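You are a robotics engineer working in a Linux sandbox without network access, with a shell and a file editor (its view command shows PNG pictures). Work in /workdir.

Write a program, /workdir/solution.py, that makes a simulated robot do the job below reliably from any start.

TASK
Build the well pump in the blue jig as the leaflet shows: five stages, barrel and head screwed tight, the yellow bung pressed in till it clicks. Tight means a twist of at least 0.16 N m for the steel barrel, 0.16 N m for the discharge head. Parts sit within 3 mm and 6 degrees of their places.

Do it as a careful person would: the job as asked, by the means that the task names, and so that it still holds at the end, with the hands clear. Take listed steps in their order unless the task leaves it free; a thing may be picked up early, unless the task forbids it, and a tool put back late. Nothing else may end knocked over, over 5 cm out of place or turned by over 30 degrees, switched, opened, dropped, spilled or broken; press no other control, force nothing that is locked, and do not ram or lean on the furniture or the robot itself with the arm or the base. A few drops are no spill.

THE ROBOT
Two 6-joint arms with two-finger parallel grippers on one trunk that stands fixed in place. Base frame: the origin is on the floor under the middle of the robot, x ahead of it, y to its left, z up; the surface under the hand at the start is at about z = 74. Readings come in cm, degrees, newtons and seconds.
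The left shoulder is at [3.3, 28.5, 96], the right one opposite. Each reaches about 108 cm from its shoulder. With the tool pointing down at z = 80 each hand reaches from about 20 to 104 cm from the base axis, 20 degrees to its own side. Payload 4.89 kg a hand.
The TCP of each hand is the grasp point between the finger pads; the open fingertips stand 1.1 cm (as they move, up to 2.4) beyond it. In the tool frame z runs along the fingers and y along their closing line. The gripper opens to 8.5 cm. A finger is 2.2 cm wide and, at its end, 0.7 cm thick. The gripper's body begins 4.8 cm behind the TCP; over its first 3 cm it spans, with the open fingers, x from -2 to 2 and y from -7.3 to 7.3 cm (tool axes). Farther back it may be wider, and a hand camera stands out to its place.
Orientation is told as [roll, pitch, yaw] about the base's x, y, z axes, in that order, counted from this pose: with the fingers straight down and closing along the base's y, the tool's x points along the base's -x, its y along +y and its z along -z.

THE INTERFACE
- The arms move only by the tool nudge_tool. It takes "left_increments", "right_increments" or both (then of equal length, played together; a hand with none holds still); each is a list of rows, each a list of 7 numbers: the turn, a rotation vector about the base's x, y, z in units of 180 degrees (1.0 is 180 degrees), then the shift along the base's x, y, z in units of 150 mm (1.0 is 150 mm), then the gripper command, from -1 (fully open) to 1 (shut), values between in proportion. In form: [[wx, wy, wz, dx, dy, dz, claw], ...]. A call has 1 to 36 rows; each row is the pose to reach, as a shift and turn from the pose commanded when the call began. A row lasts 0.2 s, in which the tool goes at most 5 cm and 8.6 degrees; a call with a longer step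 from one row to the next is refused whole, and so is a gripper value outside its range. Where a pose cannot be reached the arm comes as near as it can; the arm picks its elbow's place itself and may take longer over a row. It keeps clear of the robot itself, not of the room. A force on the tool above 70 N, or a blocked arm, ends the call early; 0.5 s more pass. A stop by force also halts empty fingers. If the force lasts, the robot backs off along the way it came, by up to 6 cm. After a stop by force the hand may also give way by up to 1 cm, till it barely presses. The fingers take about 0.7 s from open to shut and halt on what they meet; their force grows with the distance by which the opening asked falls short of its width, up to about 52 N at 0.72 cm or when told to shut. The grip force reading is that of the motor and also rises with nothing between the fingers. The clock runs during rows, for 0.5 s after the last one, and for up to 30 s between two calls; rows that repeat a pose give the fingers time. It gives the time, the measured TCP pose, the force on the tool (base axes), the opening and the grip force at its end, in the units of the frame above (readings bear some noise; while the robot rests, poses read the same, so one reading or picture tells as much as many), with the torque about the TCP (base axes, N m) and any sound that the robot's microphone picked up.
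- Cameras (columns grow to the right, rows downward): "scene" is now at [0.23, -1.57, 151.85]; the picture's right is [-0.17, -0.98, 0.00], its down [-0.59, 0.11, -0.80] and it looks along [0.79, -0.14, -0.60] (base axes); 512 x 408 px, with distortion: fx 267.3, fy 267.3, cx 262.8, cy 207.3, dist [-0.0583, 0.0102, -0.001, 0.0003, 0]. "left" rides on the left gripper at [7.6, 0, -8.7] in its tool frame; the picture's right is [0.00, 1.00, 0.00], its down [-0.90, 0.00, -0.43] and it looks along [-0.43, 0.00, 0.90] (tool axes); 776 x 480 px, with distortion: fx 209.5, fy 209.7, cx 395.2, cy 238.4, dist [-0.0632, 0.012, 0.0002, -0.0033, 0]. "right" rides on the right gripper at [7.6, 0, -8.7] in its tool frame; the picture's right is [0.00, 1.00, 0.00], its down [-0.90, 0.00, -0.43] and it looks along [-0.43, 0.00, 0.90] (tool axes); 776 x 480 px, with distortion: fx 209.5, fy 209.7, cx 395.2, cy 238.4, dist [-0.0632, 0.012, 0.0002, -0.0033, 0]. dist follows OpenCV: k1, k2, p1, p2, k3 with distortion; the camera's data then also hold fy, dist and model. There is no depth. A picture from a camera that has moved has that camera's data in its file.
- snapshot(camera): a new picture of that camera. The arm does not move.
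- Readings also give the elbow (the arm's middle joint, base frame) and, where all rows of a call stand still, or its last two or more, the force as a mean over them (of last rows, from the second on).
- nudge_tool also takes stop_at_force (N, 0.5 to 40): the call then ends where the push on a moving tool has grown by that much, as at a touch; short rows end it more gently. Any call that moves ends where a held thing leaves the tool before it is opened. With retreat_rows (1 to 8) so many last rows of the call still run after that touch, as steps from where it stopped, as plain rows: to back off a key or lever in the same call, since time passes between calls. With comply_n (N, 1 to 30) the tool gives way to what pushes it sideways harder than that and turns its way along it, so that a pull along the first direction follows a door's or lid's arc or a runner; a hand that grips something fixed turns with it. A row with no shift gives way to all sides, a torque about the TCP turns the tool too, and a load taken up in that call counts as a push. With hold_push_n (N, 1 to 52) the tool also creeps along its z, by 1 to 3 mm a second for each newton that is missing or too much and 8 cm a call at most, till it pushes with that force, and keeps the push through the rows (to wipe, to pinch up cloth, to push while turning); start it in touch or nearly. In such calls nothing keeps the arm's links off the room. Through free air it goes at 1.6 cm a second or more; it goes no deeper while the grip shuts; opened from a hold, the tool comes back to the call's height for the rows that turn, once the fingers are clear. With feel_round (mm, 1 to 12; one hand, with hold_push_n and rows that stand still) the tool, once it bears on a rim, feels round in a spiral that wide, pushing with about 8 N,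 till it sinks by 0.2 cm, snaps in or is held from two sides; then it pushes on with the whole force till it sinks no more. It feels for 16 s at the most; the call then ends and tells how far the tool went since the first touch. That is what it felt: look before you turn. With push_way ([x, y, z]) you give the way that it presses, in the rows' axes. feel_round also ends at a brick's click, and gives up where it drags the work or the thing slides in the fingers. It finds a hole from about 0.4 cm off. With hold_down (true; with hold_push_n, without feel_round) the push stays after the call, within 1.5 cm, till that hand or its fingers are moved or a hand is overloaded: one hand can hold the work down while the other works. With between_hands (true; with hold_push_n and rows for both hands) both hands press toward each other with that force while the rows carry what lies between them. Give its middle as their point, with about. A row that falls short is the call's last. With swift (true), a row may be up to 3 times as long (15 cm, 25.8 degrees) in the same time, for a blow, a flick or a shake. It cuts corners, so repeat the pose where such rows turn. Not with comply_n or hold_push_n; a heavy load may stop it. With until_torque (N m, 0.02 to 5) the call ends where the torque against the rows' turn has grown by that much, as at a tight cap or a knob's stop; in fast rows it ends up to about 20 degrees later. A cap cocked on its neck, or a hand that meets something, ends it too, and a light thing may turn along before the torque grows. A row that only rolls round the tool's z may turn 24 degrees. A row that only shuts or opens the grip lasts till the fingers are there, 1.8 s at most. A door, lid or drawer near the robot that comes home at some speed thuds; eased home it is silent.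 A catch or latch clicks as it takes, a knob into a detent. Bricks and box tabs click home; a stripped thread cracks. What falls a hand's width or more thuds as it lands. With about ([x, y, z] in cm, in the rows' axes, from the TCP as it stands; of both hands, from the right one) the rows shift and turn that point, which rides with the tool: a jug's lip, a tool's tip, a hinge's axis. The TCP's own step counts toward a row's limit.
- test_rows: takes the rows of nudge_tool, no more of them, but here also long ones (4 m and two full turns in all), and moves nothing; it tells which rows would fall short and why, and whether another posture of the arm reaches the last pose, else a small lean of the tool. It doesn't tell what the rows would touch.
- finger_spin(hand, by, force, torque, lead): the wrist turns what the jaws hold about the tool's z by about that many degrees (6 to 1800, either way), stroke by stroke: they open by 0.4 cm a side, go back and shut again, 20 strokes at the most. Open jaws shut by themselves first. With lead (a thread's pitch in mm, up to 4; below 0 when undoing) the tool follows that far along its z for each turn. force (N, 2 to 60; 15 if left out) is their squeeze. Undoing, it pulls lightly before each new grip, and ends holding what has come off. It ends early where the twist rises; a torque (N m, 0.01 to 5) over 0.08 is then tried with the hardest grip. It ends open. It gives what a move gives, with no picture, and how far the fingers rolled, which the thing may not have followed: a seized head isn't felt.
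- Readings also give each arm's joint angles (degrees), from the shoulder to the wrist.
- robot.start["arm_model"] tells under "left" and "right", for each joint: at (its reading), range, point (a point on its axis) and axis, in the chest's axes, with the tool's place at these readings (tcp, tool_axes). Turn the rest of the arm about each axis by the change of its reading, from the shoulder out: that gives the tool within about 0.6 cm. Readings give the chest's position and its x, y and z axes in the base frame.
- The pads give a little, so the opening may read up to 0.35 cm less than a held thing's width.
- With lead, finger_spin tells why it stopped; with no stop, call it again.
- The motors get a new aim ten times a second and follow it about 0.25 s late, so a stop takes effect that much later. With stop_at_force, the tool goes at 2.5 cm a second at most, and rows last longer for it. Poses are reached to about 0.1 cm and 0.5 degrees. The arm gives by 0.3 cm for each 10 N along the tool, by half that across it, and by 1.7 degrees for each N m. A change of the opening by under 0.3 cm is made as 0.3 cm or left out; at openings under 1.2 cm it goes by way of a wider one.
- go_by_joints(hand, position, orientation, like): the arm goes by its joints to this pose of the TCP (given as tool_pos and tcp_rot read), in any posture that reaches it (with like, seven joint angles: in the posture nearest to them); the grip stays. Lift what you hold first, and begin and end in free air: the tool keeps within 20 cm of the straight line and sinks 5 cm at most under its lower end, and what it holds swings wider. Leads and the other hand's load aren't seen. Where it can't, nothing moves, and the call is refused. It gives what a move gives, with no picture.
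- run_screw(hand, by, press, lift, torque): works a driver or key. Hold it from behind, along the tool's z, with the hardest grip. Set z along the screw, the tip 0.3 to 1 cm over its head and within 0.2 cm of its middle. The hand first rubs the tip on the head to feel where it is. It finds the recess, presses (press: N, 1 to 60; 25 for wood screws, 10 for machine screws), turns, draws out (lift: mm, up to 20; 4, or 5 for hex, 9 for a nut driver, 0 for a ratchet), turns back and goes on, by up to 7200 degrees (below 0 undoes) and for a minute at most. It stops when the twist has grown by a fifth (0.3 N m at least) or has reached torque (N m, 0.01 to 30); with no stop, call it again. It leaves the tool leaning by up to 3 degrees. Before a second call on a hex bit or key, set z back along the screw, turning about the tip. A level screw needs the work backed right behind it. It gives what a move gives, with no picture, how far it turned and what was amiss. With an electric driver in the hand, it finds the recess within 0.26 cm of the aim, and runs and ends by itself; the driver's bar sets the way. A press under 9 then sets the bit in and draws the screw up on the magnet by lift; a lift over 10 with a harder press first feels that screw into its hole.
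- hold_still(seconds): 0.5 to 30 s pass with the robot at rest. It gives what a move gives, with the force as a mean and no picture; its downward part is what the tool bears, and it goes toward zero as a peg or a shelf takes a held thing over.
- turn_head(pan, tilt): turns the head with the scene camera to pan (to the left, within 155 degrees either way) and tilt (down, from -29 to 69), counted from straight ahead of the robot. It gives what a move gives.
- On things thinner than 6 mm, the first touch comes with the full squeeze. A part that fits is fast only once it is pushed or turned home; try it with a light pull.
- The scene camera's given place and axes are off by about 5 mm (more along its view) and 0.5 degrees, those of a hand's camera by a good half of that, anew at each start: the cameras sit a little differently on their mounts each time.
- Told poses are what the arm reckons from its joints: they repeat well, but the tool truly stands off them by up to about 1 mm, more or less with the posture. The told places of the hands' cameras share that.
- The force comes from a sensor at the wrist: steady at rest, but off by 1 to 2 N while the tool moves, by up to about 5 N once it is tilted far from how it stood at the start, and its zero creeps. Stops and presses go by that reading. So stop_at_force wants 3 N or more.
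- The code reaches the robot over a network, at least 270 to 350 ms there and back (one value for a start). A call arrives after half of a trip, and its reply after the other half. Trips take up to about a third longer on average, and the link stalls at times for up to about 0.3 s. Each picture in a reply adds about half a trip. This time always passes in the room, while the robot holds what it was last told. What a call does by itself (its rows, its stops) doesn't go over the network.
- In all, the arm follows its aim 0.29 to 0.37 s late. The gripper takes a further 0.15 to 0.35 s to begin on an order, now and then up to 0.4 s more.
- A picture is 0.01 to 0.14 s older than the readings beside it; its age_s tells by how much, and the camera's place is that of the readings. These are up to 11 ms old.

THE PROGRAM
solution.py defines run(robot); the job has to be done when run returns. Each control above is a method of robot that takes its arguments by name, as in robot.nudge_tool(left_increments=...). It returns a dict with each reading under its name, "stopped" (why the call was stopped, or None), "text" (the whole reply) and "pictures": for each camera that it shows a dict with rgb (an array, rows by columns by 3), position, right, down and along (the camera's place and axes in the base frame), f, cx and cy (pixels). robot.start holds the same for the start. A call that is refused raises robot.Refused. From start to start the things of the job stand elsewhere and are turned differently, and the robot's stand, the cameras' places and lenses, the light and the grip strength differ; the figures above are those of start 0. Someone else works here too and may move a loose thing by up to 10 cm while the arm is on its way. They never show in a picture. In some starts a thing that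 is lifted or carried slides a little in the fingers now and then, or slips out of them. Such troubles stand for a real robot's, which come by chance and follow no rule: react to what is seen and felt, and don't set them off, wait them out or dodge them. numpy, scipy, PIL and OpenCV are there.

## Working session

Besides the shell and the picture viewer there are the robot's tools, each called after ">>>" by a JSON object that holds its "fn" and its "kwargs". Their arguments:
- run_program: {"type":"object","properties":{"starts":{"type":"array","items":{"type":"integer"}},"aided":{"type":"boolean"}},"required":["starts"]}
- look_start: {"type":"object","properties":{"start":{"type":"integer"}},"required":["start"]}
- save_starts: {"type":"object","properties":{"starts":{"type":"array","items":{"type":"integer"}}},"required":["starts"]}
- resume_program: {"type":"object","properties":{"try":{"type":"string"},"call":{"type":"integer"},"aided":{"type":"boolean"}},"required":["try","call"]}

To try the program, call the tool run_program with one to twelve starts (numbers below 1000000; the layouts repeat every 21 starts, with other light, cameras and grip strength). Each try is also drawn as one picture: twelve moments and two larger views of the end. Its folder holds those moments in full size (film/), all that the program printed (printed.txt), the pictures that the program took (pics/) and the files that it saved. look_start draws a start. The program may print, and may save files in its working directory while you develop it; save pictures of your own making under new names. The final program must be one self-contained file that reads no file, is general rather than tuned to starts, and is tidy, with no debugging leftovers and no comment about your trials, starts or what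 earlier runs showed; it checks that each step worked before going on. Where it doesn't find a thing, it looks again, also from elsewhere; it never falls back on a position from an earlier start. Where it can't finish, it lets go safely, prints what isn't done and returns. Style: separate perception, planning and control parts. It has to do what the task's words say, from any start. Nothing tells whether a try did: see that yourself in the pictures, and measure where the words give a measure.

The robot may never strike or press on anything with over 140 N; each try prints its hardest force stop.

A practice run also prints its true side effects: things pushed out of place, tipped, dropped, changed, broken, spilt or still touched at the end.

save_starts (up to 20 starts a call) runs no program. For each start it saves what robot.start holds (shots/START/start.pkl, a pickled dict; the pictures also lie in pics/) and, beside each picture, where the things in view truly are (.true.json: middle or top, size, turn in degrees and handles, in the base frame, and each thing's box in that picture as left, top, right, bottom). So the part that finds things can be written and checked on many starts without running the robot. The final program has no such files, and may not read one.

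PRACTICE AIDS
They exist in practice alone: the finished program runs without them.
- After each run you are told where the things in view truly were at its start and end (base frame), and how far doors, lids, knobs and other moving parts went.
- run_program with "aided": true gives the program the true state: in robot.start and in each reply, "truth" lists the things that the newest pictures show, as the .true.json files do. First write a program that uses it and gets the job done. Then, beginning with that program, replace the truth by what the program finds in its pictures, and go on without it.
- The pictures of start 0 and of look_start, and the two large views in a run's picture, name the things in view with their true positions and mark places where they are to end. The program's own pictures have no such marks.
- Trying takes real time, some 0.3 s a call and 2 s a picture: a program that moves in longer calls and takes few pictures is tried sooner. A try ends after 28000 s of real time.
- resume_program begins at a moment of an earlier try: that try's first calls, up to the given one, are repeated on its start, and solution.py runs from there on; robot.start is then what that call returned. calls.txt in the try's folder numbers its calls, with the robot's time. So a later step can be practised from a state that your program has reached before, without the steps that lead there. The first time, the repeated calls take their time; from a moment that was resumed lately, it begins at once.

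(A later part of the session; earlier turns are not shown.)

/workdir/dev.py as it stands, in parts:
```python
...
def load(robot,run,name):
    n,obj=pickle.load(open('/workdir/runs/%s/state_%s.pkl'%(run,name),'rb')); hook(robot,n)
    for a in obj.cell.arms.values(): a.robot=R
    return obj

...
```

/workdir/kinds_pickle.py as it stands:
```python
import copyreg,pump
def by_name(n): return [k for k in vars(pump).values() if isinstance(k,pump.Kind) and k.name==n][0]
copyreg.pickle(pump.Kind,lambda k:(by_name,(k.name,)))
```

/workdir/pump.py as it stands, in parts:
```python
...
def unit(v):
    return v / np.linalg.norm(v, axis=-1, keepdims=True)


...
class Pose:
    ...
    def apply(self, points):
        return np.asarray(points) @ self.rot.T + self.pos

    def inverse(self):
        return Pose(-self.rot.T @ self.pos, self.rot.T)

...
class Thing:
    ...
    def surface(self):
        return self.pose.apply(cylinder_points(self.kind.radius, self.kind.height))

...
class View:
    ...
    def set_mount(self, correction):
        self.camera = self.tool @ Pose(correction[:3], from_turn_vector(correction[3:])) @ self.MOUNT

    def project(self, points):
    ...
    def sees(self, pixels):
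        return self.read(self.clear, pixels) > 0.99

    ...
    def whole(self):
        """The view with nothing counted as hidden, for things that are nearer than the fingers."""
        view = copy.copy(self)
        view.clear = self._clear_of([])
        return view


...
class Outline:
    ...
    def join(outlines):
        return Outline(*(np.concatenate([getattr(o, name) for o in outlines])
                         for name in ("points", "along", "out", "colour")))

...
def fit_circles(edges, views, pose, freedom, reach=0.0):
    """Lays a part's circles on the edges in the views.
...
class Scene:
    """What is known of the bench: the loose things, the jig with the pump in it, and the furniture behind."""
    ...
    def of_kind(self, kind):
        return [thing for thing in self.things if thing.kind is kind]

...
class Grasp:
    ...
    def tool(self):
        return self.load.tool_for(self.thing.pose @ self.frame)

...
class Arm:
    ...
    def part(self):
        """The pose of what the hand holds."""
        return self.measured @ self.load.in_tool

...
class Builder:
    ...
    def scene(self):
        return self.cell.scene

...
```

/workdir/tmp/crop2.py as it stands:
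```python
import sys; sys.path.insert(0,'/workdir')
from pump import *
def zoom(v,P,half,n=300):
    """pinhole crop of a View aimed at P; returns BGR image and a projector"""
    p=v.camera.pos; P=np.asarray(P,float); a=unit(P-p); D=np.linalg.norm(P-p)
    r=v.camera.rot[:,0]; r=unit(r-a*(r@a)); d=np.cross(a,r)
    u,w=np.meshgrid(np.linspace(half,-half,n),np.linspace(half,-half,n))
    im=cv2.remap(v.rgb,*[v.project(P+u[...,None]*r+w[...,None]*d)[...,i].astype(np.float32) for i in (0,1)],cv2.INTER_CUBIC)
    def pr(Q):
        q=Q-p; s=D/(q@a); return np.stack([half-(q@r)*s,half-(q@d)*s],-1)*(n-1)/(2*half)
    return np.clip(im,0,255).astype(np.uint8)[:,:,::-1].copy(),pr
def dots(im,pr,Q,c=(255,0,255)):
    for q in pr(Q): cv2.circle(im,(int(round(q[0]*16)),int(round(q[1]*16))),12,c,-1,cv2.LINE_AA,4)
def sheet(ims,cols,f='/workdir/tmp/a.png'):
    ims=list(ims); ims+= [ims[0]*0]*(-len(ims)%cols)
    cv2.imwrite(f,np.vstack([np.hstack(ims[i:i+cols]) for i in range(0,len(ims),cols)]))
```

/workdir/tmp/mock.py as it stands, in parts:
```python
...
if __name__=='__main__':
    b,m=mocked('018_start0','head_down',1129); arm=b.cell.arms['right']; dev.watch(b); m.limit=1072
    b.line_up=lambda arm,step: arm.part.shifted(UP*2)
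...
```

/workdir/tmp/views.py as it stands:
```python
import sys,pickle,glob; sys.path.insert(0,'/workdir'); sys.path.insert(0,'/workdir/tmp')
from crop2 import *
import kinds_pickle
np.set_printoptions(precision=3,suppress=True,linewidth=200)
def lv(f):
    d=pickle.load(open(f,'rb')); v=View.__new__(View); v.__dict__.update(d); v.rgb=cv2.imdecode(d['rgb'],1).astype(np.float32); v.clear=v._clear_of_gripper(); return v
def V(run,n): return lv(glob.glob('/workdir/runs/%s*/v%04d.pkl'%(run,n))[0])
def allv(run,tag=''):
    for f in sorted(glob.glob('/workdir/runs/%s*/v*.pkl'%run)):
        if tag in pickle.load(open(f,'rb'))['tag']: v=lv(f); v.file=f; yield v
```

```bash
cd /workdir; ls runs | grep 019; for s in 5 6 8 22 26 23 30 21; do echo "$s: $(ls runs/019_start$s 2>/dev/null | wc -l) $(tail -1 runs/019_start$s/log.txt 2>/dev/null | cut -c1-100)"; done; for s in 1 4 7 24; do grep DONE runs/019_start$s/log.txt | awk '{printf "%s ",$4}'; echo; done;  grep -A70 'LEFT 17' runs/019_start4/log.txt | cut -c1-170
```

```text
019_start1
019_start21
019_start22
019_start23
019_start24
019_start26
019_start30
019_start4
019_start5
019_start6
019_start7
019_start8
5: 30 86 t136 r build/look_round/swing n17 tcp [ 52.05 -49.97 103.99] az 72 off [ 0.05  0.03 -0.01] F [0. 
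6: 21 58 t101 r build/look_round/swing n12 tcp [ 94.01 -46.01  96.98] az 20 off [ 0.01 -0.01 -0.02] F [ 1.
8: 30 86 t143 r build/look_round/swing n19 tcp [ 52.02 -50.   103.99] az 0 off [ 0.02  0.   -0.01] F [ 1.7
22: 24 66 LOOK r go/build/look_round F [-0.2 -1.6  0. ] T [ 0.22 -0.17  0.14] gap 8.53
26: 30 86 t139 r build/look_round/swing n17 tcp [ 52.03 -50.01 104.02] az 31 off [ 0.03 -0.01  0.02] F [ 0.
23: 30 86 t135 r build/look_round/swing n17 tcp [ 52.03 -50.   103.97] az 14 off [ 0.03  0.   -0.03] F [ 0.
30: 30 86 t133 r build/look_round/swing n17 tcp [ 51.99 -50.03 104.  ] az 19 off [-0.01 -0.03  0.  ] F [0.2
21: 29 82 t129 r build/look_round/swing n9 tcp [77.24 -8.53 88.06] az -1 off [ 0.04 -0.03  0.06] F [ 0.4 -0
92 75 94 103 146 164 104 104 89 118 100 115 126 100 117 105 264 s'%(time.time()-t)) 
103 95 107 108 129 97 129 119 114 114 99 130 102 111 125 113 112 s'%(time.time()-t)) 
98 80 103 100 144 87 122 106 98 103 123 133 139 102 136 109 124 s'%(time.time()-t)) 
88 89 103 97 107 99 123 116 109 101 106 121 102 109 244 114 110 1285 2201 164 
LEFT 17 -0.50
796 t1669 r fit/move n2 tcp [85.81  4.37 89.51] az 71 off [ 0.01 -0.01  0.24] F [-1.7  1.   6. ] T [-0.34  0.01 -0.13] gap 5.92 49.1 
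797 t1673 r do/fit/turn_to n14 tcp [85.41  4.63 89.53] az 31 off [-0.07 -0.04  0.26] F [-3.   1.8  4. ] T [-0.17  0.03 -0.16] gap 5.92 48.4 
798 t1680 r fit/take_back/change_grip n13 tcp [86.21  4.38 89.26] az 108 off [ 0.    0.02 -0.01] F [-2.1  0.1  0.7] T [-0.12 -0.23 -0.09] gap 6.04 51.9 
799 t1683 r do/fit/turn_to n11 tcp [85.47  4.65 89.26] az 30 off [-0.01 -0.02 -0.01] F [-2.   0.9  0.4] T [-0.19 -0.21 -0.17] gap 6.04 52.6 
800 t1689 r fit/take_back/change_grip n13 tcp [86.17  4.37 89.26] az 108 off [-0.04  0.01 -0.01] F [-1.6  0.5  1.4] T [-0.2  -0.21 -0.06] gap 5.96 52.6 
801 t1693 r do/fit/turn_to n11 tcp [85.44  4.66 89.26] az 30 off [-0.04 -0.01 -0.01] F [-1.2  2.   1. ] T [-0.23 -0.11 -0.16] gap 5.96 51.8 
802 t1700 r fit/take_back/change_grip n13 tcp [86.16  4.36 89.3 ] az 108 off [-0.05  0.    0.03] F [-0.3  2.1  1.3] T [-0.33 -0.11  0.01] gap 6.04 52.4 
803 t1703 r do/fit/turn_to n11 tcp [85.49  4.64 89.29] az 31 off [ 0.01 -0.03  0.02] F [-1.1  2.3  1.2] T [-0.31 -0.05 -0.19] gap 6.04 52.0 
804 t1709 r fit/take_back/change_grip n13 tcp [86.15  4.31 89.27] az 108 off [-0.06 -0.05  0.  ] F [-0.9  0.6  1.1] T [-0.14 -0.2  -0.08] gap 6.0 52.1 
805 t1713 r do/fit/turn_to n11 tcp [85.51  4.62 89.27] az 31 off [ 0.03 -0.05  0.  ] F [-1.7  1.8  1.7] T [-0.29 -0.16 -0.2 ] gap 6.0 52.3 
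806 t1719 r fit/take_back/change_grip n13 tcp [86.18  4.34 89.25] az 108 off [-0.03 -0.02 -0.02] F [-1.   1.1  1.4] T [-0.23 -0.14 -0.01] gap 6.0 51.7 
807 t1722 r do/fit/turn_to n11 tcp [85.43  4.68 89.23] az 31 off [-0.05  0.01 -0.04] F [-1.9  2.   2.1] T [-0.26 -0.09 -0.18] gap 6.0 51.4 
808 t1728 r fit/take_back/change_grip n13 tcp [86.19  4.33 89.22] az 107 off [-0.02 -0.03 -0.05] F [-1.1  0.8  1.5] T [-0.21 -0.2  -0.08] gap 6.04 51.9 
809 t1731 r do/fit/turn_to n11 tcp [85.48  4.7  89.22] az 30 off [ 0.    0.03 -0.05] F [-0.4  1.8  1.3] T [-0.26 -0.13 -0.17] gap 6.04 52.2 
810 t1737 r fit/take_back/change_grip n13 tcp [86.17  4.39 89.3 ] az 108 off [-0.04  0.03  0.03] F [-0.5  1.   4.4] T [-0.16 -0.16 -0.07] gap 5.96 52.5 
811 t1741 r do/fit/turn_to n11 tcp [85.47  4.66 89.33] az 30 off [-0.01 -0.01  0.06] F [-1.4  1.4  1.7] T [-0.13  0.02 -0.13] gap 5.96 52.5 
812 t1747 r fit/take_back/change_grip n13 tcp [86.17  4.37 89.29] az 108 off [-0.04  0.01  0.02] F [-1.7  0.9  1.8] T [-0.29 -0.2  -0.05] gap 6.04 52.1 
813 t1750 r do/fit/turn_to n11 tcp [85.44  4.65 89.28] az 31 off [-0.04 -0.02  0.01] F [-1.   1.7  1.2] T [-0.21 -0.06 -0.16] gap 6.04 52.4 
814 t1756 r fit/take_back/change_grip n13 tcp [86.15  4.36 89.28] az 108 off [-0.06  0.    0.01] F [-1.5  0.7  2. ] T [-0.24 -0.23 -0.1 ] gap 5.92 52.8 
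815 t1760 r do/fit/turn_to n11 tcp [85.47  4.59 89.29] az 30 off [-0.01 -0.08  0.02] F [-1.1  1.2  1.8] T [-0.22 -0.04 -0.14] gap 5.92 51.8 
816 t1765 r fit/take_back/change_grip n13 tcp [86.2   4.32 89.25] az 108 off [-0.01 -0.04 -0.02] F [-1.3  0.3  0.9] T [-0.1  -0.22 -0.12] gap 6.04 52.8 
817 t1769 r do/fit/turn_to n11 tcp [85.5   4.66 89.26] az 31 off [ 0.02 -0.01 -0.01] F [-2.4  1.7  1.5] T [-0.23 -0.16 -0.17] gap 6.04 52.2 
818 t1775 r fit/take_back/change_grip n13 tcp [86.2   4.3  89.32] az 108 off [-0.01 -0.06  0.05] F [-0.9  0.7  3.8] T [-0.16 -0.17 -0.11] gap 6.0 52.0 
819 t1778 r do/fit/turn_to n11 tcp [85.48  4.65 89.32] az 30 off [ 0.   -0.02  0.05] F [-0.8  2.1  2.5] T [-0.24 -0.17 -0.18] gap 6.0 51.8 
820 t1784 r fit/take_back/change_grip n13 tcp [86.15  4.37 89.3 ] az 108 off [-0.06  0.01  0.03] F [-1.2  0.9  1.7] T [-0.22 -0.28 -0.13] gap 6.0 51.7 
821 t1788 r do/fit/turn_to n11 tcp [85.45  4.68 89.29] az 31 off [-0.03  0.01  0.02] F [-1.4  1.7  1.5] T [-0.28 -0.06 -0.2 ] gap 6.0 52.0 
822 t1794 r fit/take_back/change_grip n13 tcp [86.19  4.31 89.24] az 108 off [-0.02 -0.05 -0.03] F [-1.4  0.7  1. ] T [-0.13 -0.21 -0.12] gap 6.04 51.6 
824 t1807 r do/fit/turn_to n52 tcp [85.41  4.64 89.22] az 31 off [-0.07 -0.03 -0.05] F [-1.6  2.   1.8] T [-0.38 -0.1  -0.26] gap 6.04 51.9 
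825 t1813 r fit/take_back/change_grip n13 tcp [86.18  4.32 89.25] az 108 off [-0.03 -0.04 -0.02] F [-1.8  1.   1.2] T [-0.25 -0.2  -0.07] gap 5.96 52.2 
827 t1826 r do/fit/turn_to n52 tcp [85.45  4.64 89.22] az 30 off [-0.03 -0.03 -0.05] F [-1.7  2.2  1.2] T [-0.33 -0.02 -0.23] gap 5.96 51.7 
828 t1832 r fit/take_back/change_grip n13 tcp [86.13  4.36 89.32] az 108 off [-0.08  0.    0.05] F [-1.6  1.1  3.7] T [-0.22 -0.21 -0.09] gap 6.04 51.6 
830 t1845 r do/fit/turn_to n52 tcp [85.41  4.63 89.32] az 30 off [-0.07 -0.04  0.05] F [-0.8  1.6  4.6] T [-0.29  0.02 -0.12] gap 6.04 52.1 
831 t1851 r fit/take_back/change_grip n13 tcp [86.19  4.33 89.24] az 108 off [-0.02 -0.03 -0.03] F [-0.7  1.5  1.9] T [-0.34 -0.14 -0.02] gap 5.92 52.5 
833 t1864 r do/fit/turn_to n52 tcp [85.47  4.64 89.26] az 30 off [-0.01 -0.03 -0.01] F [-1.8  1.8  1.1] T [-0.25 -0.11 -0.17] gap 5.92 52.2 
834 t1870 r fit/take_back/change_grip n13 tcp [86.16  4.34 89.32] az 108 off [-0.05 -0.02  0.05] F [-2.   1.3  4.6] T [-0.28 -0.26 -0.13] gap 6.04 52.3 
836 t1887 r do/fit/turn_to n52 tcp [85.44  4.65 89.33] az 31 off [-0.04 -0.02  0.06] F [-0.2  2.4  5.4] T [-0.42  0.06 -0.2 ] gap 6.04 52.6 
837 t1893 r fit/take_back/change_grip n13 tcp [86.18  4.33 89.27] az 108 off [-0.03 -0.03  0.  ] F [-1.   1.   2.2] T [-0.3  -0.21 -0.09] gap 6.0 52.1 
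839 t1906 r do/fit/turn_to n52 tcp [85.48  4.64 89.25] az 30 off [ 0.   -0.03 -0.02] F [-1.6  1.3  1.2] T [-0.25 -0.09 -0.15] gap 6.0 51.8 
840 t1913 r fit/take_back/change_grip n13 tcp [86.15  4.37 89.26] az 108 off [-0.06  0.01 -0.01] F [-1.3  0.   1.6] T [-0.17 -0.13 -0.05] gap 6.0 52.5 
842 t1926 r do/fit/turn_to n52 tcp [85.45  4.66 89.24] az 30 off [-0.03 -0.01 -0.03] F [-0.6  2.   1.3] T [-0.33 -0.03 -0.2 ] gap 6.0 52.5 
843 t1932 r fit/take_back/change_grip n13 tcp [86.17  4.37 89.24] az 108 off [-0.04  0.01 -0.03] F [-1.2  1.3  1.9] T [-0.27 -0.2  -0.06] gap 6.0 52.3 
845 t1944 r do/fit/turn_to n52 tcp [85.49  4.63 89.26] az 30 off [ 0.01 -0.04 -0.01] F [-2.1  1.8  2.1] T [-0.33 -0.09 -0.23] gap 6.0 52.1 
846 t1950 r fit/take_back/change_grip n13 tcp [86.19  4.37 89.26] az 108 off [-0.02  0.01 -0.01] F [-1.2  1.2  1.8] T [-0.3  -0.21 -0.06] gap 5.96 52.5 
848 t1964 r do/fit/turn_to n52 tcp [85.5   4.66 89.27] az 30 off [ 0.02 -0.01  0.  ] F [-1.2  1.5  1.6] T [-0.23 -0.09 -0.15] gap 5.96 52.5 
849 t1970 r fit/take_back/change_grip n13 tcp [86.13  4.38 89.29] az 108 off [-0.08  0.02  0.02] F [-2.6  0.8  1.9] T [-0.29 -0.31 -0.12] gap 6.04 51.9 
851 t1983 r do/fit/turn_to n52 tcp [85.48  4.64 89.29] az 30 off [ 0.   -0.03  0.02] F [-1.   2.4  1.3] T [-0.34 -0.09 -0.22] gap 6.04 51.8 
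852 t1989 r fit/take_back/change_grip n13 tcp [86.19  4.33 89.3 ] az 108 off [-0.02 -0.03  0.03] F [-1.1  0.7  1.6] T [-0.23 -0.18 -0.06] gap 5.92 52.3 
854 t2002 r do/fit/turn_to n52 tcp [85.52  4.64 89.28] az 30 off [ 0.04 -0.03  0.01] F [-0.6  1.7  1.6] T [-0.24  0.06 -0.11] gap 5.92 52.1 
855 t2008 r fit/take_back/change_grip n13 tcp [86.2   4.35 89.3 ] az 108 off [-0.01 -0.01  0.03] F [-1.4  0.8  1. ] T [-0.22 -0.16 -0.04] gap 6.04 51.8 
Traceback (most recent call last):
  File "/workdir/dev.py", line 72, in go
    if first is None: b.build()
                      ~~~~~~~^^
  File "/workdir/pump.py", line 1695, in build
    self.do(step)
    ~~~~~~~^^^^^^
  File "/workdir/dev.py", line 57, in do2
    do(s,step); log('DONE',i,'real %.0f s'%(time.time()-t))
    ~~^^^^^^^^
  File "/workdir/pump.py", line 1684, in do
    if self.fit(self.cell.fetch(step, self.key_for(step)), step):
       ~~~~~~~~^^^^^^^^^^^^^^^^^^^^^^^^^^^^^^^^^^^^^^^^^^^^^^^^^
  File "/workdir/pump.py", line 1645, in fit
    print(f"{step.kind.name}: tightened with {screwing.run():.2f} N m after {screwing.turned / 360:.2f} turns")
                                              ~~~~~~~~~~~~^^
  File "/workdir/pump.py", line 1530, in run
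    raise Trouble(f"the {self.kind.name} did not come tight")
pump.Trouble: the steel barrel did not come tight

STATE stopped 855
```

```bash
cd /workdir && free -m; cat /sys/fs/cgroup/memory.max /sys/fs/cgroup/memory.peak /sys/fs/cgroup/memory.events 2>/dev/null; nproc; for s in 1 4 7 24; do echo == $s; grep -B9 -A3 'LEFT 17' runs/019_start$s/log.txt | cut -c1-190; done; grep -A9 'blocked17' runs/019_start7/log.txt | cut -c1-250
```

```text
               total        used        free      shared  buff/cache   available
Mem:            3984         336        3517          13         356        3648
Swap:              0           0           0
2
== 1
778 LOOK r do/fit/line_up/check_hold F [ 0.9 -0.6 -2.9] T [0.13 0.06 0.13] gap 6.05
779 t1602 r fit/line_up/move n2 part [84.02 -0.7  92.9 ] az 70 off [ 0.04 -0.03  0.  ] F [ 1.  -1.2 -2.5] T [0.17 0.1  0.17] gap 6.05 58.9 
781 LOOK r do/fit/line_up/check_hold F [ 1.1 -0.9 -2.6] T [0.13 0.13 0.17] gap 6.05
782 t1608 r fit/line_up/move n7 part [85.85  5.18 92.39] az 70 off [-0.04  0.07 -0.01] F [ 0.5 -0.7 -2.8] T [0.14 0.02 0.1 ] gap 6.05 59.9 
784 LOOK r do/fit/line_up/check_hold F [ 0.6 -0.9 -2.8] T [0.15 0.02 0.13] gap 6.05
785 t1615 r fit/low2/lower/feel n15 part [85.87  5.12 90.63] az 70 off [ 0.01 -0.02 -0.07] F [ 1.  -0.5 -2.6] T [0.1  0.1  0.15] gap 6.05 58.9 
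786 t1623 r fit/low2/lower/feel n35 part [85.97  5.09 80.31] az 70 off [ 0.01  0.03 -0.01] F [ 1.5 -0.8 -2.4] T [0.14 0.16 0.2 ] gap 6.05 59.5 
787 t1627 r fit/low2/lower/feel n14 part [85.97  5.03 78.62] az 70 off [ 0.   -0.02 -0.04] F [ 0.7 -0.3 -2.6] T [0.12 0.09 0.14] gap 6.05 59.3 
788 t1629 r low2/lower/push/feel n8 part [85.97  5.04 78.62] az 70 off [ 0.01 -0.01  0.91] F [ 1.5 -0.4  0.1] T [0.11 0.13 0.16] gap 6.05 59.4 STOP row 7 (
LEFT 17 -0.53
789 t1631 r fit/move n2 tcp [85.73  4.32 89.45] az 70 off [ 0.   -0.01  0.25] F [ 1.2 -0.2  4.4] T [0.06 0.22 0.14] gap 6.05 59.2 
790 t1635 r do/fit/turn_to n13 tcp [85.3   4.56 89.49] az 32 off [-0.04 -0.07  0.29] F [ 3.  -0.9  3.7] T [0.02 0.19 0.16] gap 6.05 59.5 
791 t1641 r fit/take_back/change_grip n13 tcp [86.18  4.34 89.18] az 110 off [-0.06 -0.   -0.02] F [ 1.1 -1.1 -0.5] T [0.2  0.06 0.04] gap 5.95 59.7 
== 4
785 LOOK r do/fit/line_up/check_hold F [-1.9  1.5 -1.5] T [-0.26 -0.19 -0.16] gap 5.92
786 t1641 r fit/line_up/move n7 part [86.17  4.96 92.36] az 70 off [-0.04 -0.01 -0.04] F [-1.1  1.5 -0.8] T [-0.31 -0.09 -0.1 ] gap 5.92 49.2 
788 LOOK r do/fit/line_up/check_hold F [-0.9  1.5 -0.9] T [-0.3  -0.08 -0.09] gap 5.92
789 t1645 r fit/line_up/move n1 part [86.26  4.98 92.44] az 70 off [0.05 0.01 0.04] F [-1.3  1.5 -0.7] T [-0.31 -0.12 -0.12] gap 5.92 48.5 
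791 LOOK r do/fit/line_up/check_hold F [-1.3  1.7 -0.7] T [-0.33 -0.11 -0.12] gap 5.92
792 t1652 r fit/low2/lower/feel n15 part [86.21  4.93 90.68] az 70 off [-0.01 -0.05 -0.02] F [-0.9  1.4 -0.8] T [-0.28 -0.07 -0.09] gap 5.92 48.1 
793 t1661 r fit/low2/lower/feel n35 part [86.05  4.93 80.27] az 70 off [-0.02 -0.03  0.  ] F [-1.6  1.2 -0.3] T [-0.31 -0.16 -0.12] gap 5.92 49.5 
794 t1665 r fit/low2/lower/feel n14 part [86.04  4.96 78.65] az 70 off [-0.    0.02  0.  ] F [-2.   0.9 -0.4] T [-0.31 -0.13 -0.13] gap 5.92 49.4 
795 t1667 r low2/lower/push/feel n8 part [86.04  4.97 78.65] az 70 off [-0.    0.01  0.95] F [-1.3  1.4  2.3] T [-0.31 -0.08 -0.13] gap 5.92 48.9 STOP row 7 (
LEFT 17 -0.50
796 t1669 r fit/move n2 tcp [85.81  4.37 89.51] az 71 off [ 0.01 -0.01  0.24] F [-1.7  1.   6. ] T [-0.34  0.01 -0.13] gap 5.92 49.1 
797 t1673 r do/fit/turn_to n14 tcp [85.41  4.63 89.53] az 31 off [-0.07 -0.04  0.26] F [-3.   1.8  4. ] T [-0.17  0.03 -0.16] gap 5.92 48.4 
798 t1680 r fit/take_back/change_grip n13 tcp [86.21  4.38 89.26] az 108 off [ 0.    0.02 -0.01] F [-2.1  0.1  0.7] T [-0.12 -0.23 -0.09] gap 6.04 51.9 
== 7
814 t1684 r line_up/travel/go n3 part [82.17 -9.41 92.9 ] az 68 off [-0.   -0.06 -0.  ] F [-1.1 -1.8 -4.8] T [ 0.35 -0.19 -0.04] gap 6.03 54.0 
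816 LOOK r do/fit/line_up/check_hold F [-1.2 -2.1 -4.6] T [ 0.37 -0.2  -0.03] gap 6.03
817 t1688 r fit/line_up/move n3 part [83.72 -5.68 92.93] az 68 off [0.03 0.02 0.03] F [-1.2 -2.2 -4.2] T [ 0.33 -0.18 -0.02] gap 6.03 54.3 
819 LOOK r do/fit/line_up/check_hold F [-1.  -2.1 -4.2] T [ 0.33 -0.17 -0.03] gap 6.03
820 t1694 r fit/line_up/move n7 part [86.12 -0.13 92.38] az 68 off [ 0.02  0.03 -0.02] F [-0.6 -2.2 -4.1] T [ 0.33 -0.11  0.03] gap 6.03 54.2 
822 LOOK r do/fit/line_up/check_hold F [-0.7 -2.2 -3.7] T [ 0.31 -0.11  0.03] gap 6.03
823 t1700 r fit/low2/lower/feel n14 part [86.11 -0.09 90.74] az 68 off [0.01 0.05 0.04] F [-0.4 -1.9 -3.4] T [ 0.25 -0.05  0.02] gap 6.03 54.2 
824 t1703 r fit/low2/lower/feel n35 part [86.12 -0.13 89.68] az 68 off [ 0.11 -0.03  9.47] F [-1.2 -2.4 -2.3] T [ 0.37 -0.15  0.  ] gap 6.03 54.1 STOP row 7 (
825 t1705 r low2/lower/push/feel n39 part [86.14 -0.1  89.44] az 68 off [ 0.1  -0.03 11.24] F [-0.9 -0.9 -4.4] T [ 0.2  -0.15 -0.04] gap 6.03 54.1 STOP row 4 (
LEFT 17 10.29
STATE blocked17_825 825
826 t1718 r do/fit/work2/work_in n3 part [86.13 -0.14 81.49] az 67 off [-0.03  0.05 -7.95] F [-0.6 -1.8 -3.9] T [ 0.27 -0.1   0.  ] gap 6.03 54.6 
828 t1723 r work2/work_in/push/feel n11 part [86.09 -0.19 78.61] az 68 off [ 0.   -0.06  0.41] F [-0.9 -1.8  2.9] T [0.24 0.07 0.01] gap 6.03 54.6 
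== 24
782 LOOK r do/fit/line_up/check_hold F [ 1.5 -1.5 -2.2] T [0.09 0.16 0.15] gap 5.93
783 t1572 r fit/line_up/move n2 part [83.69 -5.72 92.92] az 67 off [-0.05 -0.02  0.02] F [ 1.4 -2.5 -0.8] T [0.12 0.18 0.17] gap 5.93 47.2 
785 LOOK r do/fit/line_up/check_hold F [ 0.5 -2.4 -1.2] T [0.12 0.07 0.1 ] gap 5.93
786 t1577 r fit/line_up/move n7 part [86.15 -0.04 92.41] az 68 off [-0.04 -0.05  0.01] F [ 1.  -1.6 -1.3] T [0.01 0.13 0.11] gap 5.93 47.4 
788 LOOK r do/fit/line_up/check_hold F [ 1.1 -0.9 -0.6] T [-0.11  0.17  0.09] gap 5.93
789 t1584 r fit/low2/lower/feel n14 part [86.19 -0.07 90.76] az 68 off [ 0.04 -0.05  0.06] F [ 1.2 -1.9 -1.1] T [0.05 0.16 0.16] gap 5.93 47.4 
790 t1592 r fit/low2/lower/feel n36 part [86.05 -0.   80.24] az 68 off [0.05 0.04 0.06] F [ 0.5 -1.7 -0.6] T [-0.01  0.09  0.1 ] gap 5.93 47.1 
791 t1596 r fit/low2/lower/feel n14 part [85.99 -0.04 79.12] az 68 off [0.01 0.01 0.53] F [ 0.9 -0.4 -1.6] T [0.08 0.1  0.17] gap 5.93 46.8 STOP row 11 
792 t1598 r low2/lower/push/feel n8 part [86.   -0.04 79.11] az 68 off [-0.    0.03  0.94] F [ 0.9 -1.2  1.9] T [-0.01  0.1   0.18] gap 5.93 47.6 STOP row 6 (
LEFT 17 -0.04
793 t1600 r fit/move n2 tcp [85.69 -0.73 89.91] az 68 off [-0.01 -0.01  0.25] F [ 1.  -0.2  4.9] T [-0.03  0.12  0.13] gap 5.93 47.4 
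794 t1604 r do/fit/turn_to n14 tcp [85.35 -0.41 89.87] az 28 off [ 0.02 -0.04  0.21] F [-0.3 -0.3  4.5] T [0.12 0.19 0.18] gap 5.93 47.3 
795 t1610 r fit/take_back/change_grip n14 tcp [86.28 -0.77 89.66] az 115 off [-0.02 -0.05  0.  ] F [ 2.1 -0.6 -0.7] T [ 0.14  0.04 -0.02] gap 5.97 47.5 
STATE blocked17_825 825
826 t1718 r do/fit/work2/work_in n3 part [86.13 -0.14 81.49] az 67 off [-0.03  0.05 -7.95] F [-0.6 -1.8 -3.9] T [ 0.27 -0.1   0.  ] gap 6.03 54.6 
828 t1723 r work2/work_in/push/feel n11 part [86.09 -0.19 78.61] az 68 off [ 0.   -0.06  0.41] F [-0.9 -1.8  2.9] T [0.24 0.07 0.01] gap 6.03 54.6 
829 t1725 r fit/move n2 tcp [85.78 -0.8  89.43] az 68 off [ 0.01 -0.06  0.66] F [-1.2 -1.7  6.3] T [ 0.24  0.1  -0.02] gap 6.03 54.8 
830 t1730 r do/fit/turn_to n14 tcp [85.44 -0.41 89.41] az 28 off [-0.05 -0.    0.64] F [-2.9 -0.9  4.8] T [ 0.39 -0.31  0.18] gap 6.03 54.9 
831 t1737 r fit/take_back/change_grip n14 tcp [86.27 -0.83 88.82] az 115 off [-0.01 -0.04  0.05] F [ 0.2 -0.1  0. ] T [ 0.07 -0.01 -0.08] gap 6.03 54.3 
832 t1741 r do/fit/turn_to n12 tcp [85.44 -0.48 88.81] az 28 off [-0.05 -0.07  0.04] F [-4.2 -2.  -1.3] T [ 0.19 -0.03  0.17] gap 6.03 54.0 
833 t1747 r fit/take_back/change_grip n14 tcp [86.29 -0.87 88.82] az 115 off [ 0.01 -0.08  0.05] F [ 0.5 -0.4  0.3] T [ 0.07 -0.01 -0.08] gap 6.0 54.2 
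834 t1751 r do/fit/turn_to n12 tcp [85.36 -0.45 88.83] az 28 off [-0.13 -0.04  0.06] F [-3.5 -1.8 -1.6] T [0.49 0.   0.25] gap 6.0 54.7 
835 t1757 r fit/take_back/change_grip n14 tcp [86.25 -0.86 88.81] az 115 off [-0.03 -0.07  0.04] F [-0.1  0.6  0.6] T [-0.07 -0.06 -0.05] gap 5.97 54.1 
```

```bash
cd /workdir && python3 - <<'E'
import sys,pickle,glob; sys.path.insert(0,'tmp')
from views import *
for run in ['019_start1','019_start4','019_start7','019_start24','014_start0','014_start2','014_start3','014_start9']:
    last=None
    for f in sorted(glob.glob('runs/%s/v*.pkl'%run)):
        d=pickle.load(open(f,'rb'))
        for t in d['truth'] or []:
            if 'barrel' in t['name']:
                key=(t['tilt'],round(t['centre'][2]))
                if key!=last: print(run,d['n'],{k:v for k,v in t.items() if k not in ('name','box')}); last=key
E
```

```text
019_start4 743 {'centre': [72.0, -28.3, 77.0], 'size': [6.0, 6.0, 12.2], 'yaw': -152.0, 'tilt': 90, 'foot_top_z': [74.0, 80.0]}
019_start4 765 {'centre': [71.7, -28.3, 80.1], 'size': [6.0, 6.0, 12.2], 'yaw': -122.0, 'tilt': 180, 'foot_top_z': [74.0, 86.2]}
019_start4 775 {'centre': [71.7, -28.3, 82.5], 'size': [6.0, 6.0, 12.2], 'yaw': -122.0, 'tilt': 180, 'foot_top_z': [76.4, 88.6]}
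019_start4 782 {'centre': [82.6, -4.5, 99.0], 'size': [6.0, 6.0, 12.2], 'yaw': -99.0, 'tilt': 179, 'foot_top_z': [92.8, 105.1]}
019_start4 788 {'centre': [86.2, 5.0, 98.4], 'size': [6.0, 6.0, 12.2], 'yaw': -99.0, 'tilt': 179, 'foot_top_z': [92.3, 104.6]}
019_start7 47 {'centre': [97.3, -34.6, 77.0], 'size': [6.0, 6.0, 12.2], 'yaw': -49.0, 'tilt': 90, 'foot_top_z': [74.0, 80.0]}
019_start7 799 {'centre': [94.1, -32.0, 80.1], 'size': [6.0, 6.0, 12.2], 'yaw': -134.0, 'tilt': 180, 'foot_top_z': [74.0, 86.2]}
019_start7 809 {'centre': [94.1, -31.9, 82.6], 'size': [6.0, 6.0, 12.2], 'yaw': -134.0, 'tilt': 180, 'foot_top_z': [76.5, 88.7]}
019_start7 816 {'centre': [82.1, -9.4, 99.0], 'size': [6.0, 6.0, 12.2], 'yaw': -112.0, 'tilt': 180, 'foot_top_z': [92.9, 105.1]}
019_start7 822 {'centre': [86.1, -0.1, 98.5], 'size': [6.0, 6.0, 12.2], 'yaw': -112.0, 'tilt': 180, 'foot_top_z': [92.3, 104.6]}
019_start24 744 {'centre': [105.1, -33.9, 77.0], 'size': [6.0, 6.0, 12.2], 'yaw': -109.0, 'tilt': 90, 'foot_top_z': [74.0, 80.0]}
019_start24 766 {'centre': [94.0, -28.0, 80.1], 'size': [6.0, 6.0, 12.2], 'yaw': -143.0, 'tilt': 0, 'foot_top_z': [74.0, 86.2]}
019_start24 776 {'centre': [94.0, -28.0, 82.6], 'size': [6.0, 6.0, 12.2], 'yaw': -143.0, 'tilt': 0, 'foot_top_z': [76.5, 88.7]}
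019_start24 782 {'centre': [82.2, -9.3, 99.0], 'size': [6.0, 6.0, 12.2], 'yaw': -125.0, 'tilt': 0, 'foot_top_z': [92.9, 105.1]}
019_start24 788 {'centre': [86.2, 0.0, 98.5], 'size': [6.0, 6.0, 12.2], 'yaw': -125.0, 'tilt': 0, 'foot_top_z': [92.4, 104.6]}
019_start24 825 {'centre': [86.0, 0.0, 84.8], 'size': [6.0, 6.0, 12.2], 'yaw': -126.0, 'tilt': 0, 'foot_top_z': [78.7, 90.9]}
014_start0 126 {'centre': [93.1, -27.1, 77.0], 'size': [6.0, 6.0, 12.2], 'yaw': 104.0, 'tilt': 90, 'foot_top_z': [74.0, 80.0]}
014_start0 735 {'centre': [94.1, -33.9, 80.1], 'size': [6.0, 6.0, 12.2], 'yaw': -134.0, 'tilt': 0, 'foot_top_z': [74.0, 86.2]}
014_start2 723 {'centre': [98.4, -5.6, 77.0], 'size': [6.0, 6.0, 12.2], 'yaw': -130.0, 'tilt': 90, 'foot_top_z': [74.0, 80.0]}
014_start2 742 {'centre': [79.9, 17.9, 80.1], 'size': [6.0, 6.0, 12.2], 'yaw': -116.0, 'tilt': 0, 'foot_top_z': [74.0, 86.2]}
014_start9 247 {'centre': [99.1, -34.8, 77.0], 'size': [6.0, 6.0, 12.2], 'yaw': -88.0, 'tilt': 90, 'foot_top_z': [74.0, 80.0]}
```

```bash
cd /workdir && python3 - <<'E'
import sys,pickle,glob; sys.path.insert(0,'tmp')
from views import *
ims=[]
for run,n,c in [('019_start4',743,[72,-28.3,77]),('019_start24',744,[105.1,-33.9,77]),('014_start2',723,[98.4,-5.6,77])]:
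    vs=[v for v in allv(run,'sight') if n<=v.n<=n+6]
    for v in vs[:2]: ims.append(zoom(v,c,8.5,420)[0])
sheet(ims,3)
E
```

```text
(no output)
```

View /workdir/tmp/a.png

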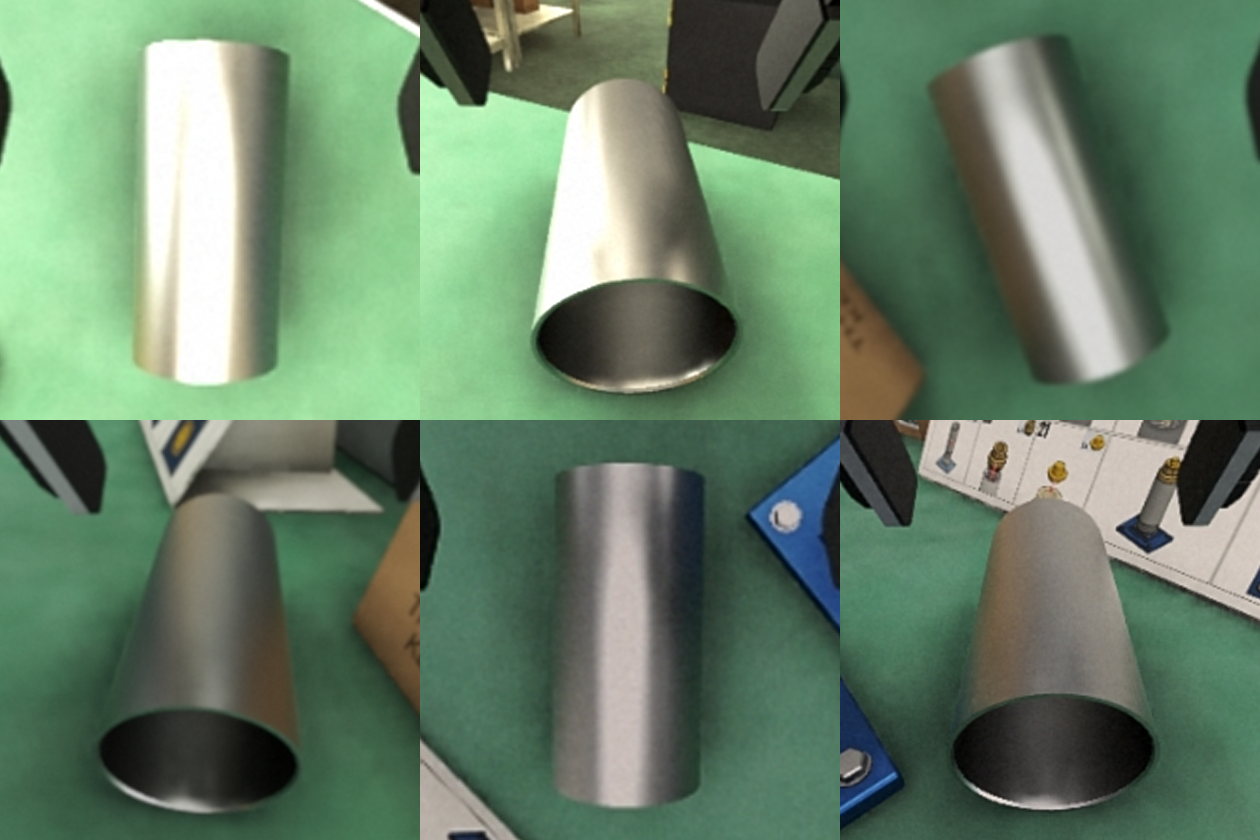

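```bash
cd /workdir && python3 - <<'E'
import sys,pickle,glob; sys.path.insert(0,'tmp')
from views import *
ims=[]
for run in ['015_start0','019_start24','019_start4','019_start7','019_start1']:
    vs=[v for v in allv(run,'check_hold') if v.load.kind is BARREL]
    v=vs[0]; P=(v.tool@v.load.in_tool).apply(UP*12.2); im=zoom(v,P,3.6,400)[0]; cv2.putText(im,run,(5,15),0,.5,(0,0,255)); ims.append(im)
v=V('018_start0',1129); ims.append(ims[0]*0)
sheet(ims,3)
E
```

```text
(no output)
```

View /workdir/tmp/a.png

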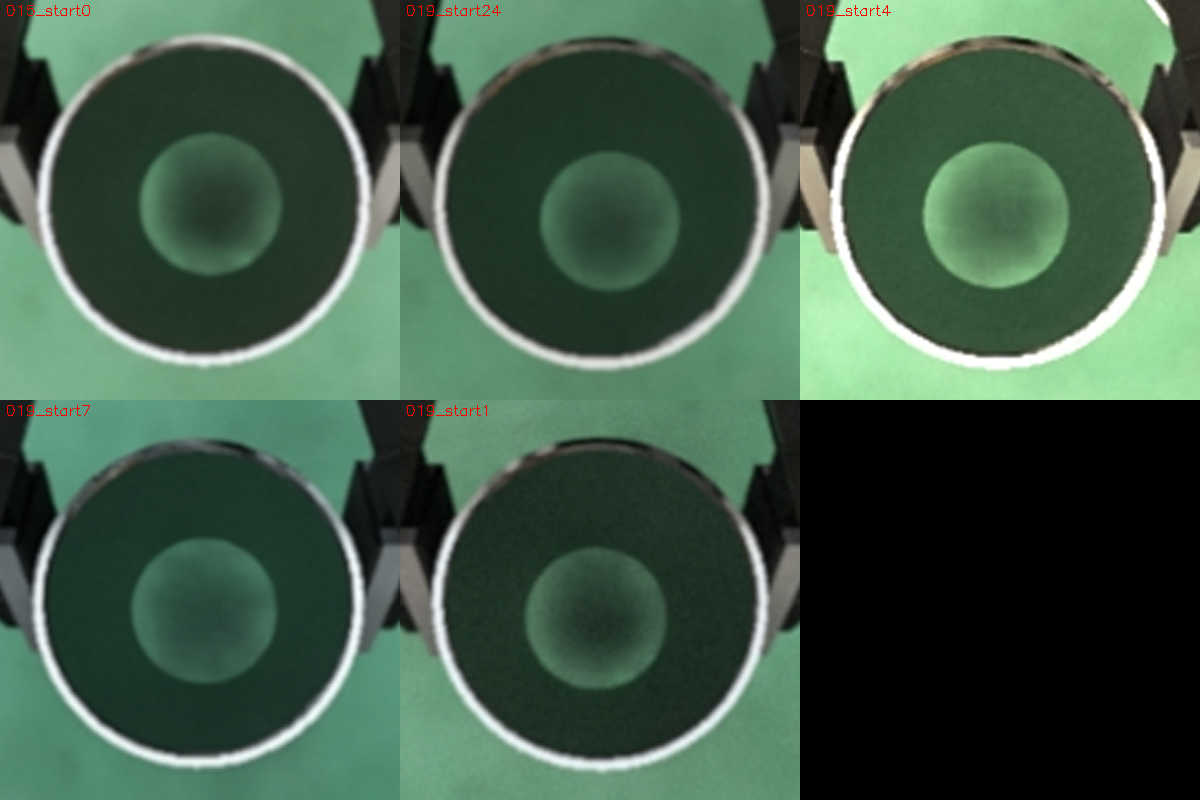

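```bash
cd /workdir && for s in 1 4 7 24; do grep -h 'RESULT\|LEFT' runs/019_start$s/log.txt; done | python3 -c "
import sys,re,collections
d=collections.defaultdict(list); left=None
for l in sys.stdin:
    if l.startswith('LEFT'): left=l.split()[2]; continue
    m=re.search(r'RESULT (\d+) (.*?) (left|right) part.*seen (.*?) \[(\(|\])',l)
    s=m.group(4); n=re.findall(r'-?\d+\.\d*',s)
    d[m.group(2)].append('%s:(%.2f,%s,%s)'%(left,(float(n[0])**2+float(n[1])**2)**.5,n[2],n[3]) if n else left+':None')
for k,v in d.items(): print(k,' '.join(v))
"; cat > tmp/mem.py <<'E'
import sys,resource,time; sys.path.insert(0,'/workdir/tmp')
from views import *
def rss(): return resource.getrusage(resource.RUSAGE_SELF).ru_maxrss//1024
print('base',rss())
vs=list(allv('019_start24','look_round')); print(len(vs),rss())
import pickle; n,b=pickle.load(open('/workdir/runs/019_start24/state_b0.pkl','rb'))
sv=vs[:6]+vs[13:19]
for v in sv: v.set_mount(b.cell.arms[v.hand].mount)
t=time.time(); s=Scene(sv,b.cell.jig_seen['left']); print(len(s.things),rss(),time.time()-t)
E
python3 tmp/mem.py; ls runs/019_start24/pics | wc -l; du -sh runs; df -h /workdir | tail -1
```

```text
suction housing 0.01:(0.06,0.02,0.6) -0.01:(0.05,0.08,0.5) 0.03:(0.10,-0.14,1.2) 0.01:(0.04,-0.05,0.4)
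strainer band 0.02:(0.06,0.38,0.6) 0.01:(0.11,0.38,1.2) -0.05:(0.05,0.23,1.1) 0.01:(0.08,0.35,1.8)
pump shaft -0.01:(0.05,-0.06,0.3) 0.03:(0.02,0.1,0.2) -0.01:(0.02,-0.02,0.2) 0.01:(0.02,-0.03,0.0)
impeller -0.10:(0.11,-0.02,0.5) 6.06:(0.05,-0.01,0.3) -0.04:(0.07,-0.03,0.6) -0.02:(0.06,-0.04,0.7) 0.04:(0.07,-0.06,0.7) 0.04:(0.03,0.07,0.2) 0.02:(0.04,0.05,0.2) 0.01:(0.05,0.1,0.3) -0.03:(0.08,-0.03,0.9) -0.01:(0.07,0.05,0.4) -0.03:(0.05,0.03,1.5) -0.03:(0.01,0.,0.6) 0.01:(0.07,0.03,0.5) -0.02:(0.12,-0.02,0.8) -0.03:(0.04,-0.04,0.6) 0.00:(0.03,0.03,0.1) 0.04:(0.05,0.01,0.8) -0.02:(0.04,-0.06,0.2) -0.04:(0.11,-0.02,0.5) 0.03:(0.02,-0.01,0.4)
diffuser -0.01:(0.04,-0.04,1.8) 0.01:(0.03,-0.05,1.3) 0.01:(0.01,-0.08,0.6) -0.04:(0.02,-0.06,2.2) 0.20:(0.08,-0.06,1.9) -0.01:(0.01,-0.07,1.3) 0.01:(0.01,-0.11,0.7) 0.02:(0.02,-0.02,1.6) -0.05:(0.03,-0.14,1.1) 0.01:(0.07,-0.12,2.0) -0.04:(0.01,-0.2,2.1) 0.00:(0.02,-0.21,1.2) -0.00:(0.02,-0.24,1.3) 0.01:(0.03,-0.23,2.4) 0.02:(0.04,-0.29,0.6) 0.15:(0.04,0.02,1.3) 0.04:(0.03,-0.1,2.1) -0.02:(0.01,-0.09,1.1) 0.02:(0.01,-0.09,2.0) 0.01:(0.03,-0.11,1.8)
bronze bush 0.04:(0.05,-0.04,0.3) 0.03:(0.02,0.1,0.6) 0.05:(0.03,-0.01,0.9) 0.04:(0.02,-0.05,1.0)
valve seat -0.03:(0.03,-0.11,0.1) 0.01:(0.00,0.07,0.5) 0.12:(0.12,-0.08,0.4) -0.00:(0.01,-0.11,0.3)
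valve poppet -0.02:(0.02,-0.01,0.8) -0.04:(0.02,0.08,0.5) -0.01:(0.04,0.04,0.5) -0.03:(0.05,-0.,0.4)
valve spring 1.36:(0.17,-1.01,0.8) -0.01:(0.28,-0.32,4.6) -0.03:(0.04,-0.18,2.7) -0.04:(0.27,-0.75,4.0)
steel barrel -0.04:(0.06,0.06,0.6)
discharge head 0.01:(0.05,0.05,0.8)
yellow bung -0.03:(0.03,-0.38,0.6)
base 79
26 233
21 755 20.640259981155396
410
3.2G	runs
/dev/vda        252G  4.9G   77G   6% /
```

```bash
cd /workdir && cat > tmp/t30.py <<'E'
import sys,pickle,glob,collections; sys.path.insert(0,'/workdir/tmp')
from views import *
res=collections.defaultdict(list)
for run in ['019_start1','019_start4','019_start7','019_start24','014_start0','014_start2','014_start3','014_start9']:
    prev=None
    for v in allv(run,'check_hold'):
        k=v.load.kind; P=v.tool@v.load.in_tool
        E=k.edges+(((2.8,0.0,GREEN,""),) if k is BARREL else ())
        w=v.whole() if k is SHAFT else v
        p0,s0=fit_circles(E,[w],P,[.5,.5,0,0,0,0],.4)
        pz,s=fit_circles(E,[w],p0,[.5,.5,.5,0,0,0])
        p,s=fit_circles(E,[w],p0,[.5,.5,.5,5,5,0])
        d=P.inverse()@p0
        res[k.name].append((np.linalg.norm(d.pos[:2]),(p0.inverse()@pz).pos[2],(p0.inverse()@p).pos[2],(p0.inverse()@p).tilt,s0,'grip' in v.tag))
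        if np.linalg.norm(d.pos[:2])>.15 and 'grip' not in v.tag: print(run,v.n,k.name,d.pos,s0)
for k,r in res.items():
    r=np.array(r); print('%-16s n%3d shift max %.2f | dz %.2f±%.2f [%.2f %.2f] | dz5 %.2f±%.2f tilt mean %.1f max %.1f | supp min %.2f mean %.2f'%(k,len(r),r[:,0].max(),r[:,1].mean(),r[:,1].std(),r[:,1].min(),r[:,1].max(),r[:,2].mean(),r[:,2].std(),r[:,3].mean(),r[:,3].max(),r[:,4].min(),r[:,4].mean()))
E
python3 tmp/t30.py; python3 - <<'E'
import sys,pickle,glob; sys.path.insert(0,'/workdir/tmp')
from views import *
run='019_start4'
n,b=pickle.load(open('/workdir/runs/%s/state_b0.pkl'%run,'rb'))
vs=list(allv(run,'look_round'))+list(allv(run,'sight'))[:8]
ims=[]
for k in (HOUSING,SHAFT,IMPELLER,DIFFUSER,SEAT,POPPET,HEAD,BUNG,SPRING,BUSH,BAND,STAND):
    best=None
    for t in b.scene.of_kind(k):
        for v in vs:
            d=v.camera.pos-t.middle; el=np.degrees(np.arcsin(unit(d)[2]))
            if v.n>90 and k in (HOUSING,BAND,SHAFT): continue
            if v.sees(v.project(t.surface())).mean()>.97 and el<48:
                sc=np.linalg.norm(d)*(1+el/60)
                if best is None or sc<best[0]: best=(sc,v,t,el)
    if best: im=zoom(best[1],best[2].middle,max(k.radius,k.height/2)*1.35,280)[0]; cv2.putText(im,'%.0f'%best[3],(3,14),0,.5,(0,0,255)); ims.append(im)
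sheet(ims,4)
E
```

```text
019_start1 714 valve spring [ 0.165 -0.023 -0.   ] 0.3333333333333333
014_start2 697 valve spring [ 0.209  0.026 -0.   ] 0.43548387096774194
014_start2 700 valve spring [-0.199 -0.043  0.   ] 0.5161290322580645
014_start9 719 valve spring [-0.176 -0.014 -0.   ] 0.543859649122807
suction housing  n 30 shift max 0.06 | dz -0.03±0.07 [-0.16 0.06] | dz5 -0.01±0.08 tilt mean 0.8 max 1.4 | supp min 0.59 mean 0.87
strainer band    n 35 shift max 0.05 | dz -0.02±0.05 [-0.12 0.06] | dz5 -0.02±0.05 tilt mean 1.1 max 2.7 | supp min 0.60 mean 0.80
pump shaft       n 40 shift max 0.07 | dz -0.10±0.06 [-0.20 0.02] | dz5 -0.10±0.06 tilt mean 0.0 max 0.1 | supp min 1.00 mean 1.00
impeller         n179 shift max 0.13 | dz -0.05±0.04 [-0.15 0.03] | dz5 -0.05±0.04 tilt mean 0.4 max 0.9 | supp min 0.92 mean 0.99
diffuser         n176 shift max 0.10 | dz -0.10±0.06 [-0.24 -0.00] | dz5 -0.10±0.06 tilt mean 0.5 max 1.5 | supp min 0.28 mean 0.71
bronze bush      n 35 shift max 0.08 | dz -0.06±0.12 [-0.24 0.22] | dz5 -0.06±0.11 tilt mean 0.3 max 0.6 | supp min 0.83 mean 0.97
valve seat       n 37 shift max 0.10 | dz 0.06±0.07 [-0.05 0.24] | dz5 0.04±0.05 tilt mean 1.1 max 5.0 | supp min 0.59 mean 0.88
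valve poppet     n 35 shift max 0.11 | dz 0.02±0.06 [-0.13 0.15] | dz5 0.03±0.05 tilt mean 0.5 max 1.0 | supp min 0.83 mean 0.95
valve spring     n 43 shift max 0.21 | dz -0.03±0.22 [-0.53 0.48] | dz5 -0.12±0.28 tilt mean 2.6 max 5.8 | supp min 0.31 mean 0.51
steel barrel     n 17 shift max 0.07 | dz -0.05±0.07 [-0.18 0.02] | dz5 -0.03±0.05 tilt mean 0.2 max 0.5 | supp min 0.50 mean 0.71
discharge head   n  4 shift max 0.02 | dz 0.12±0.01 [0.11 0.13] | dz5 0.10±0.01 tilt mean 0.8 max 1.0 | supp min 0.92 mean 0.94
yellow bung      n  5 shift max 0.11 | dz -0.19±0.07 [-0.23 -0.04] | dz5 -0.17±0.08 tilt mean 0.7 max 0.9 | supp min 0.65 mean 0.78
```

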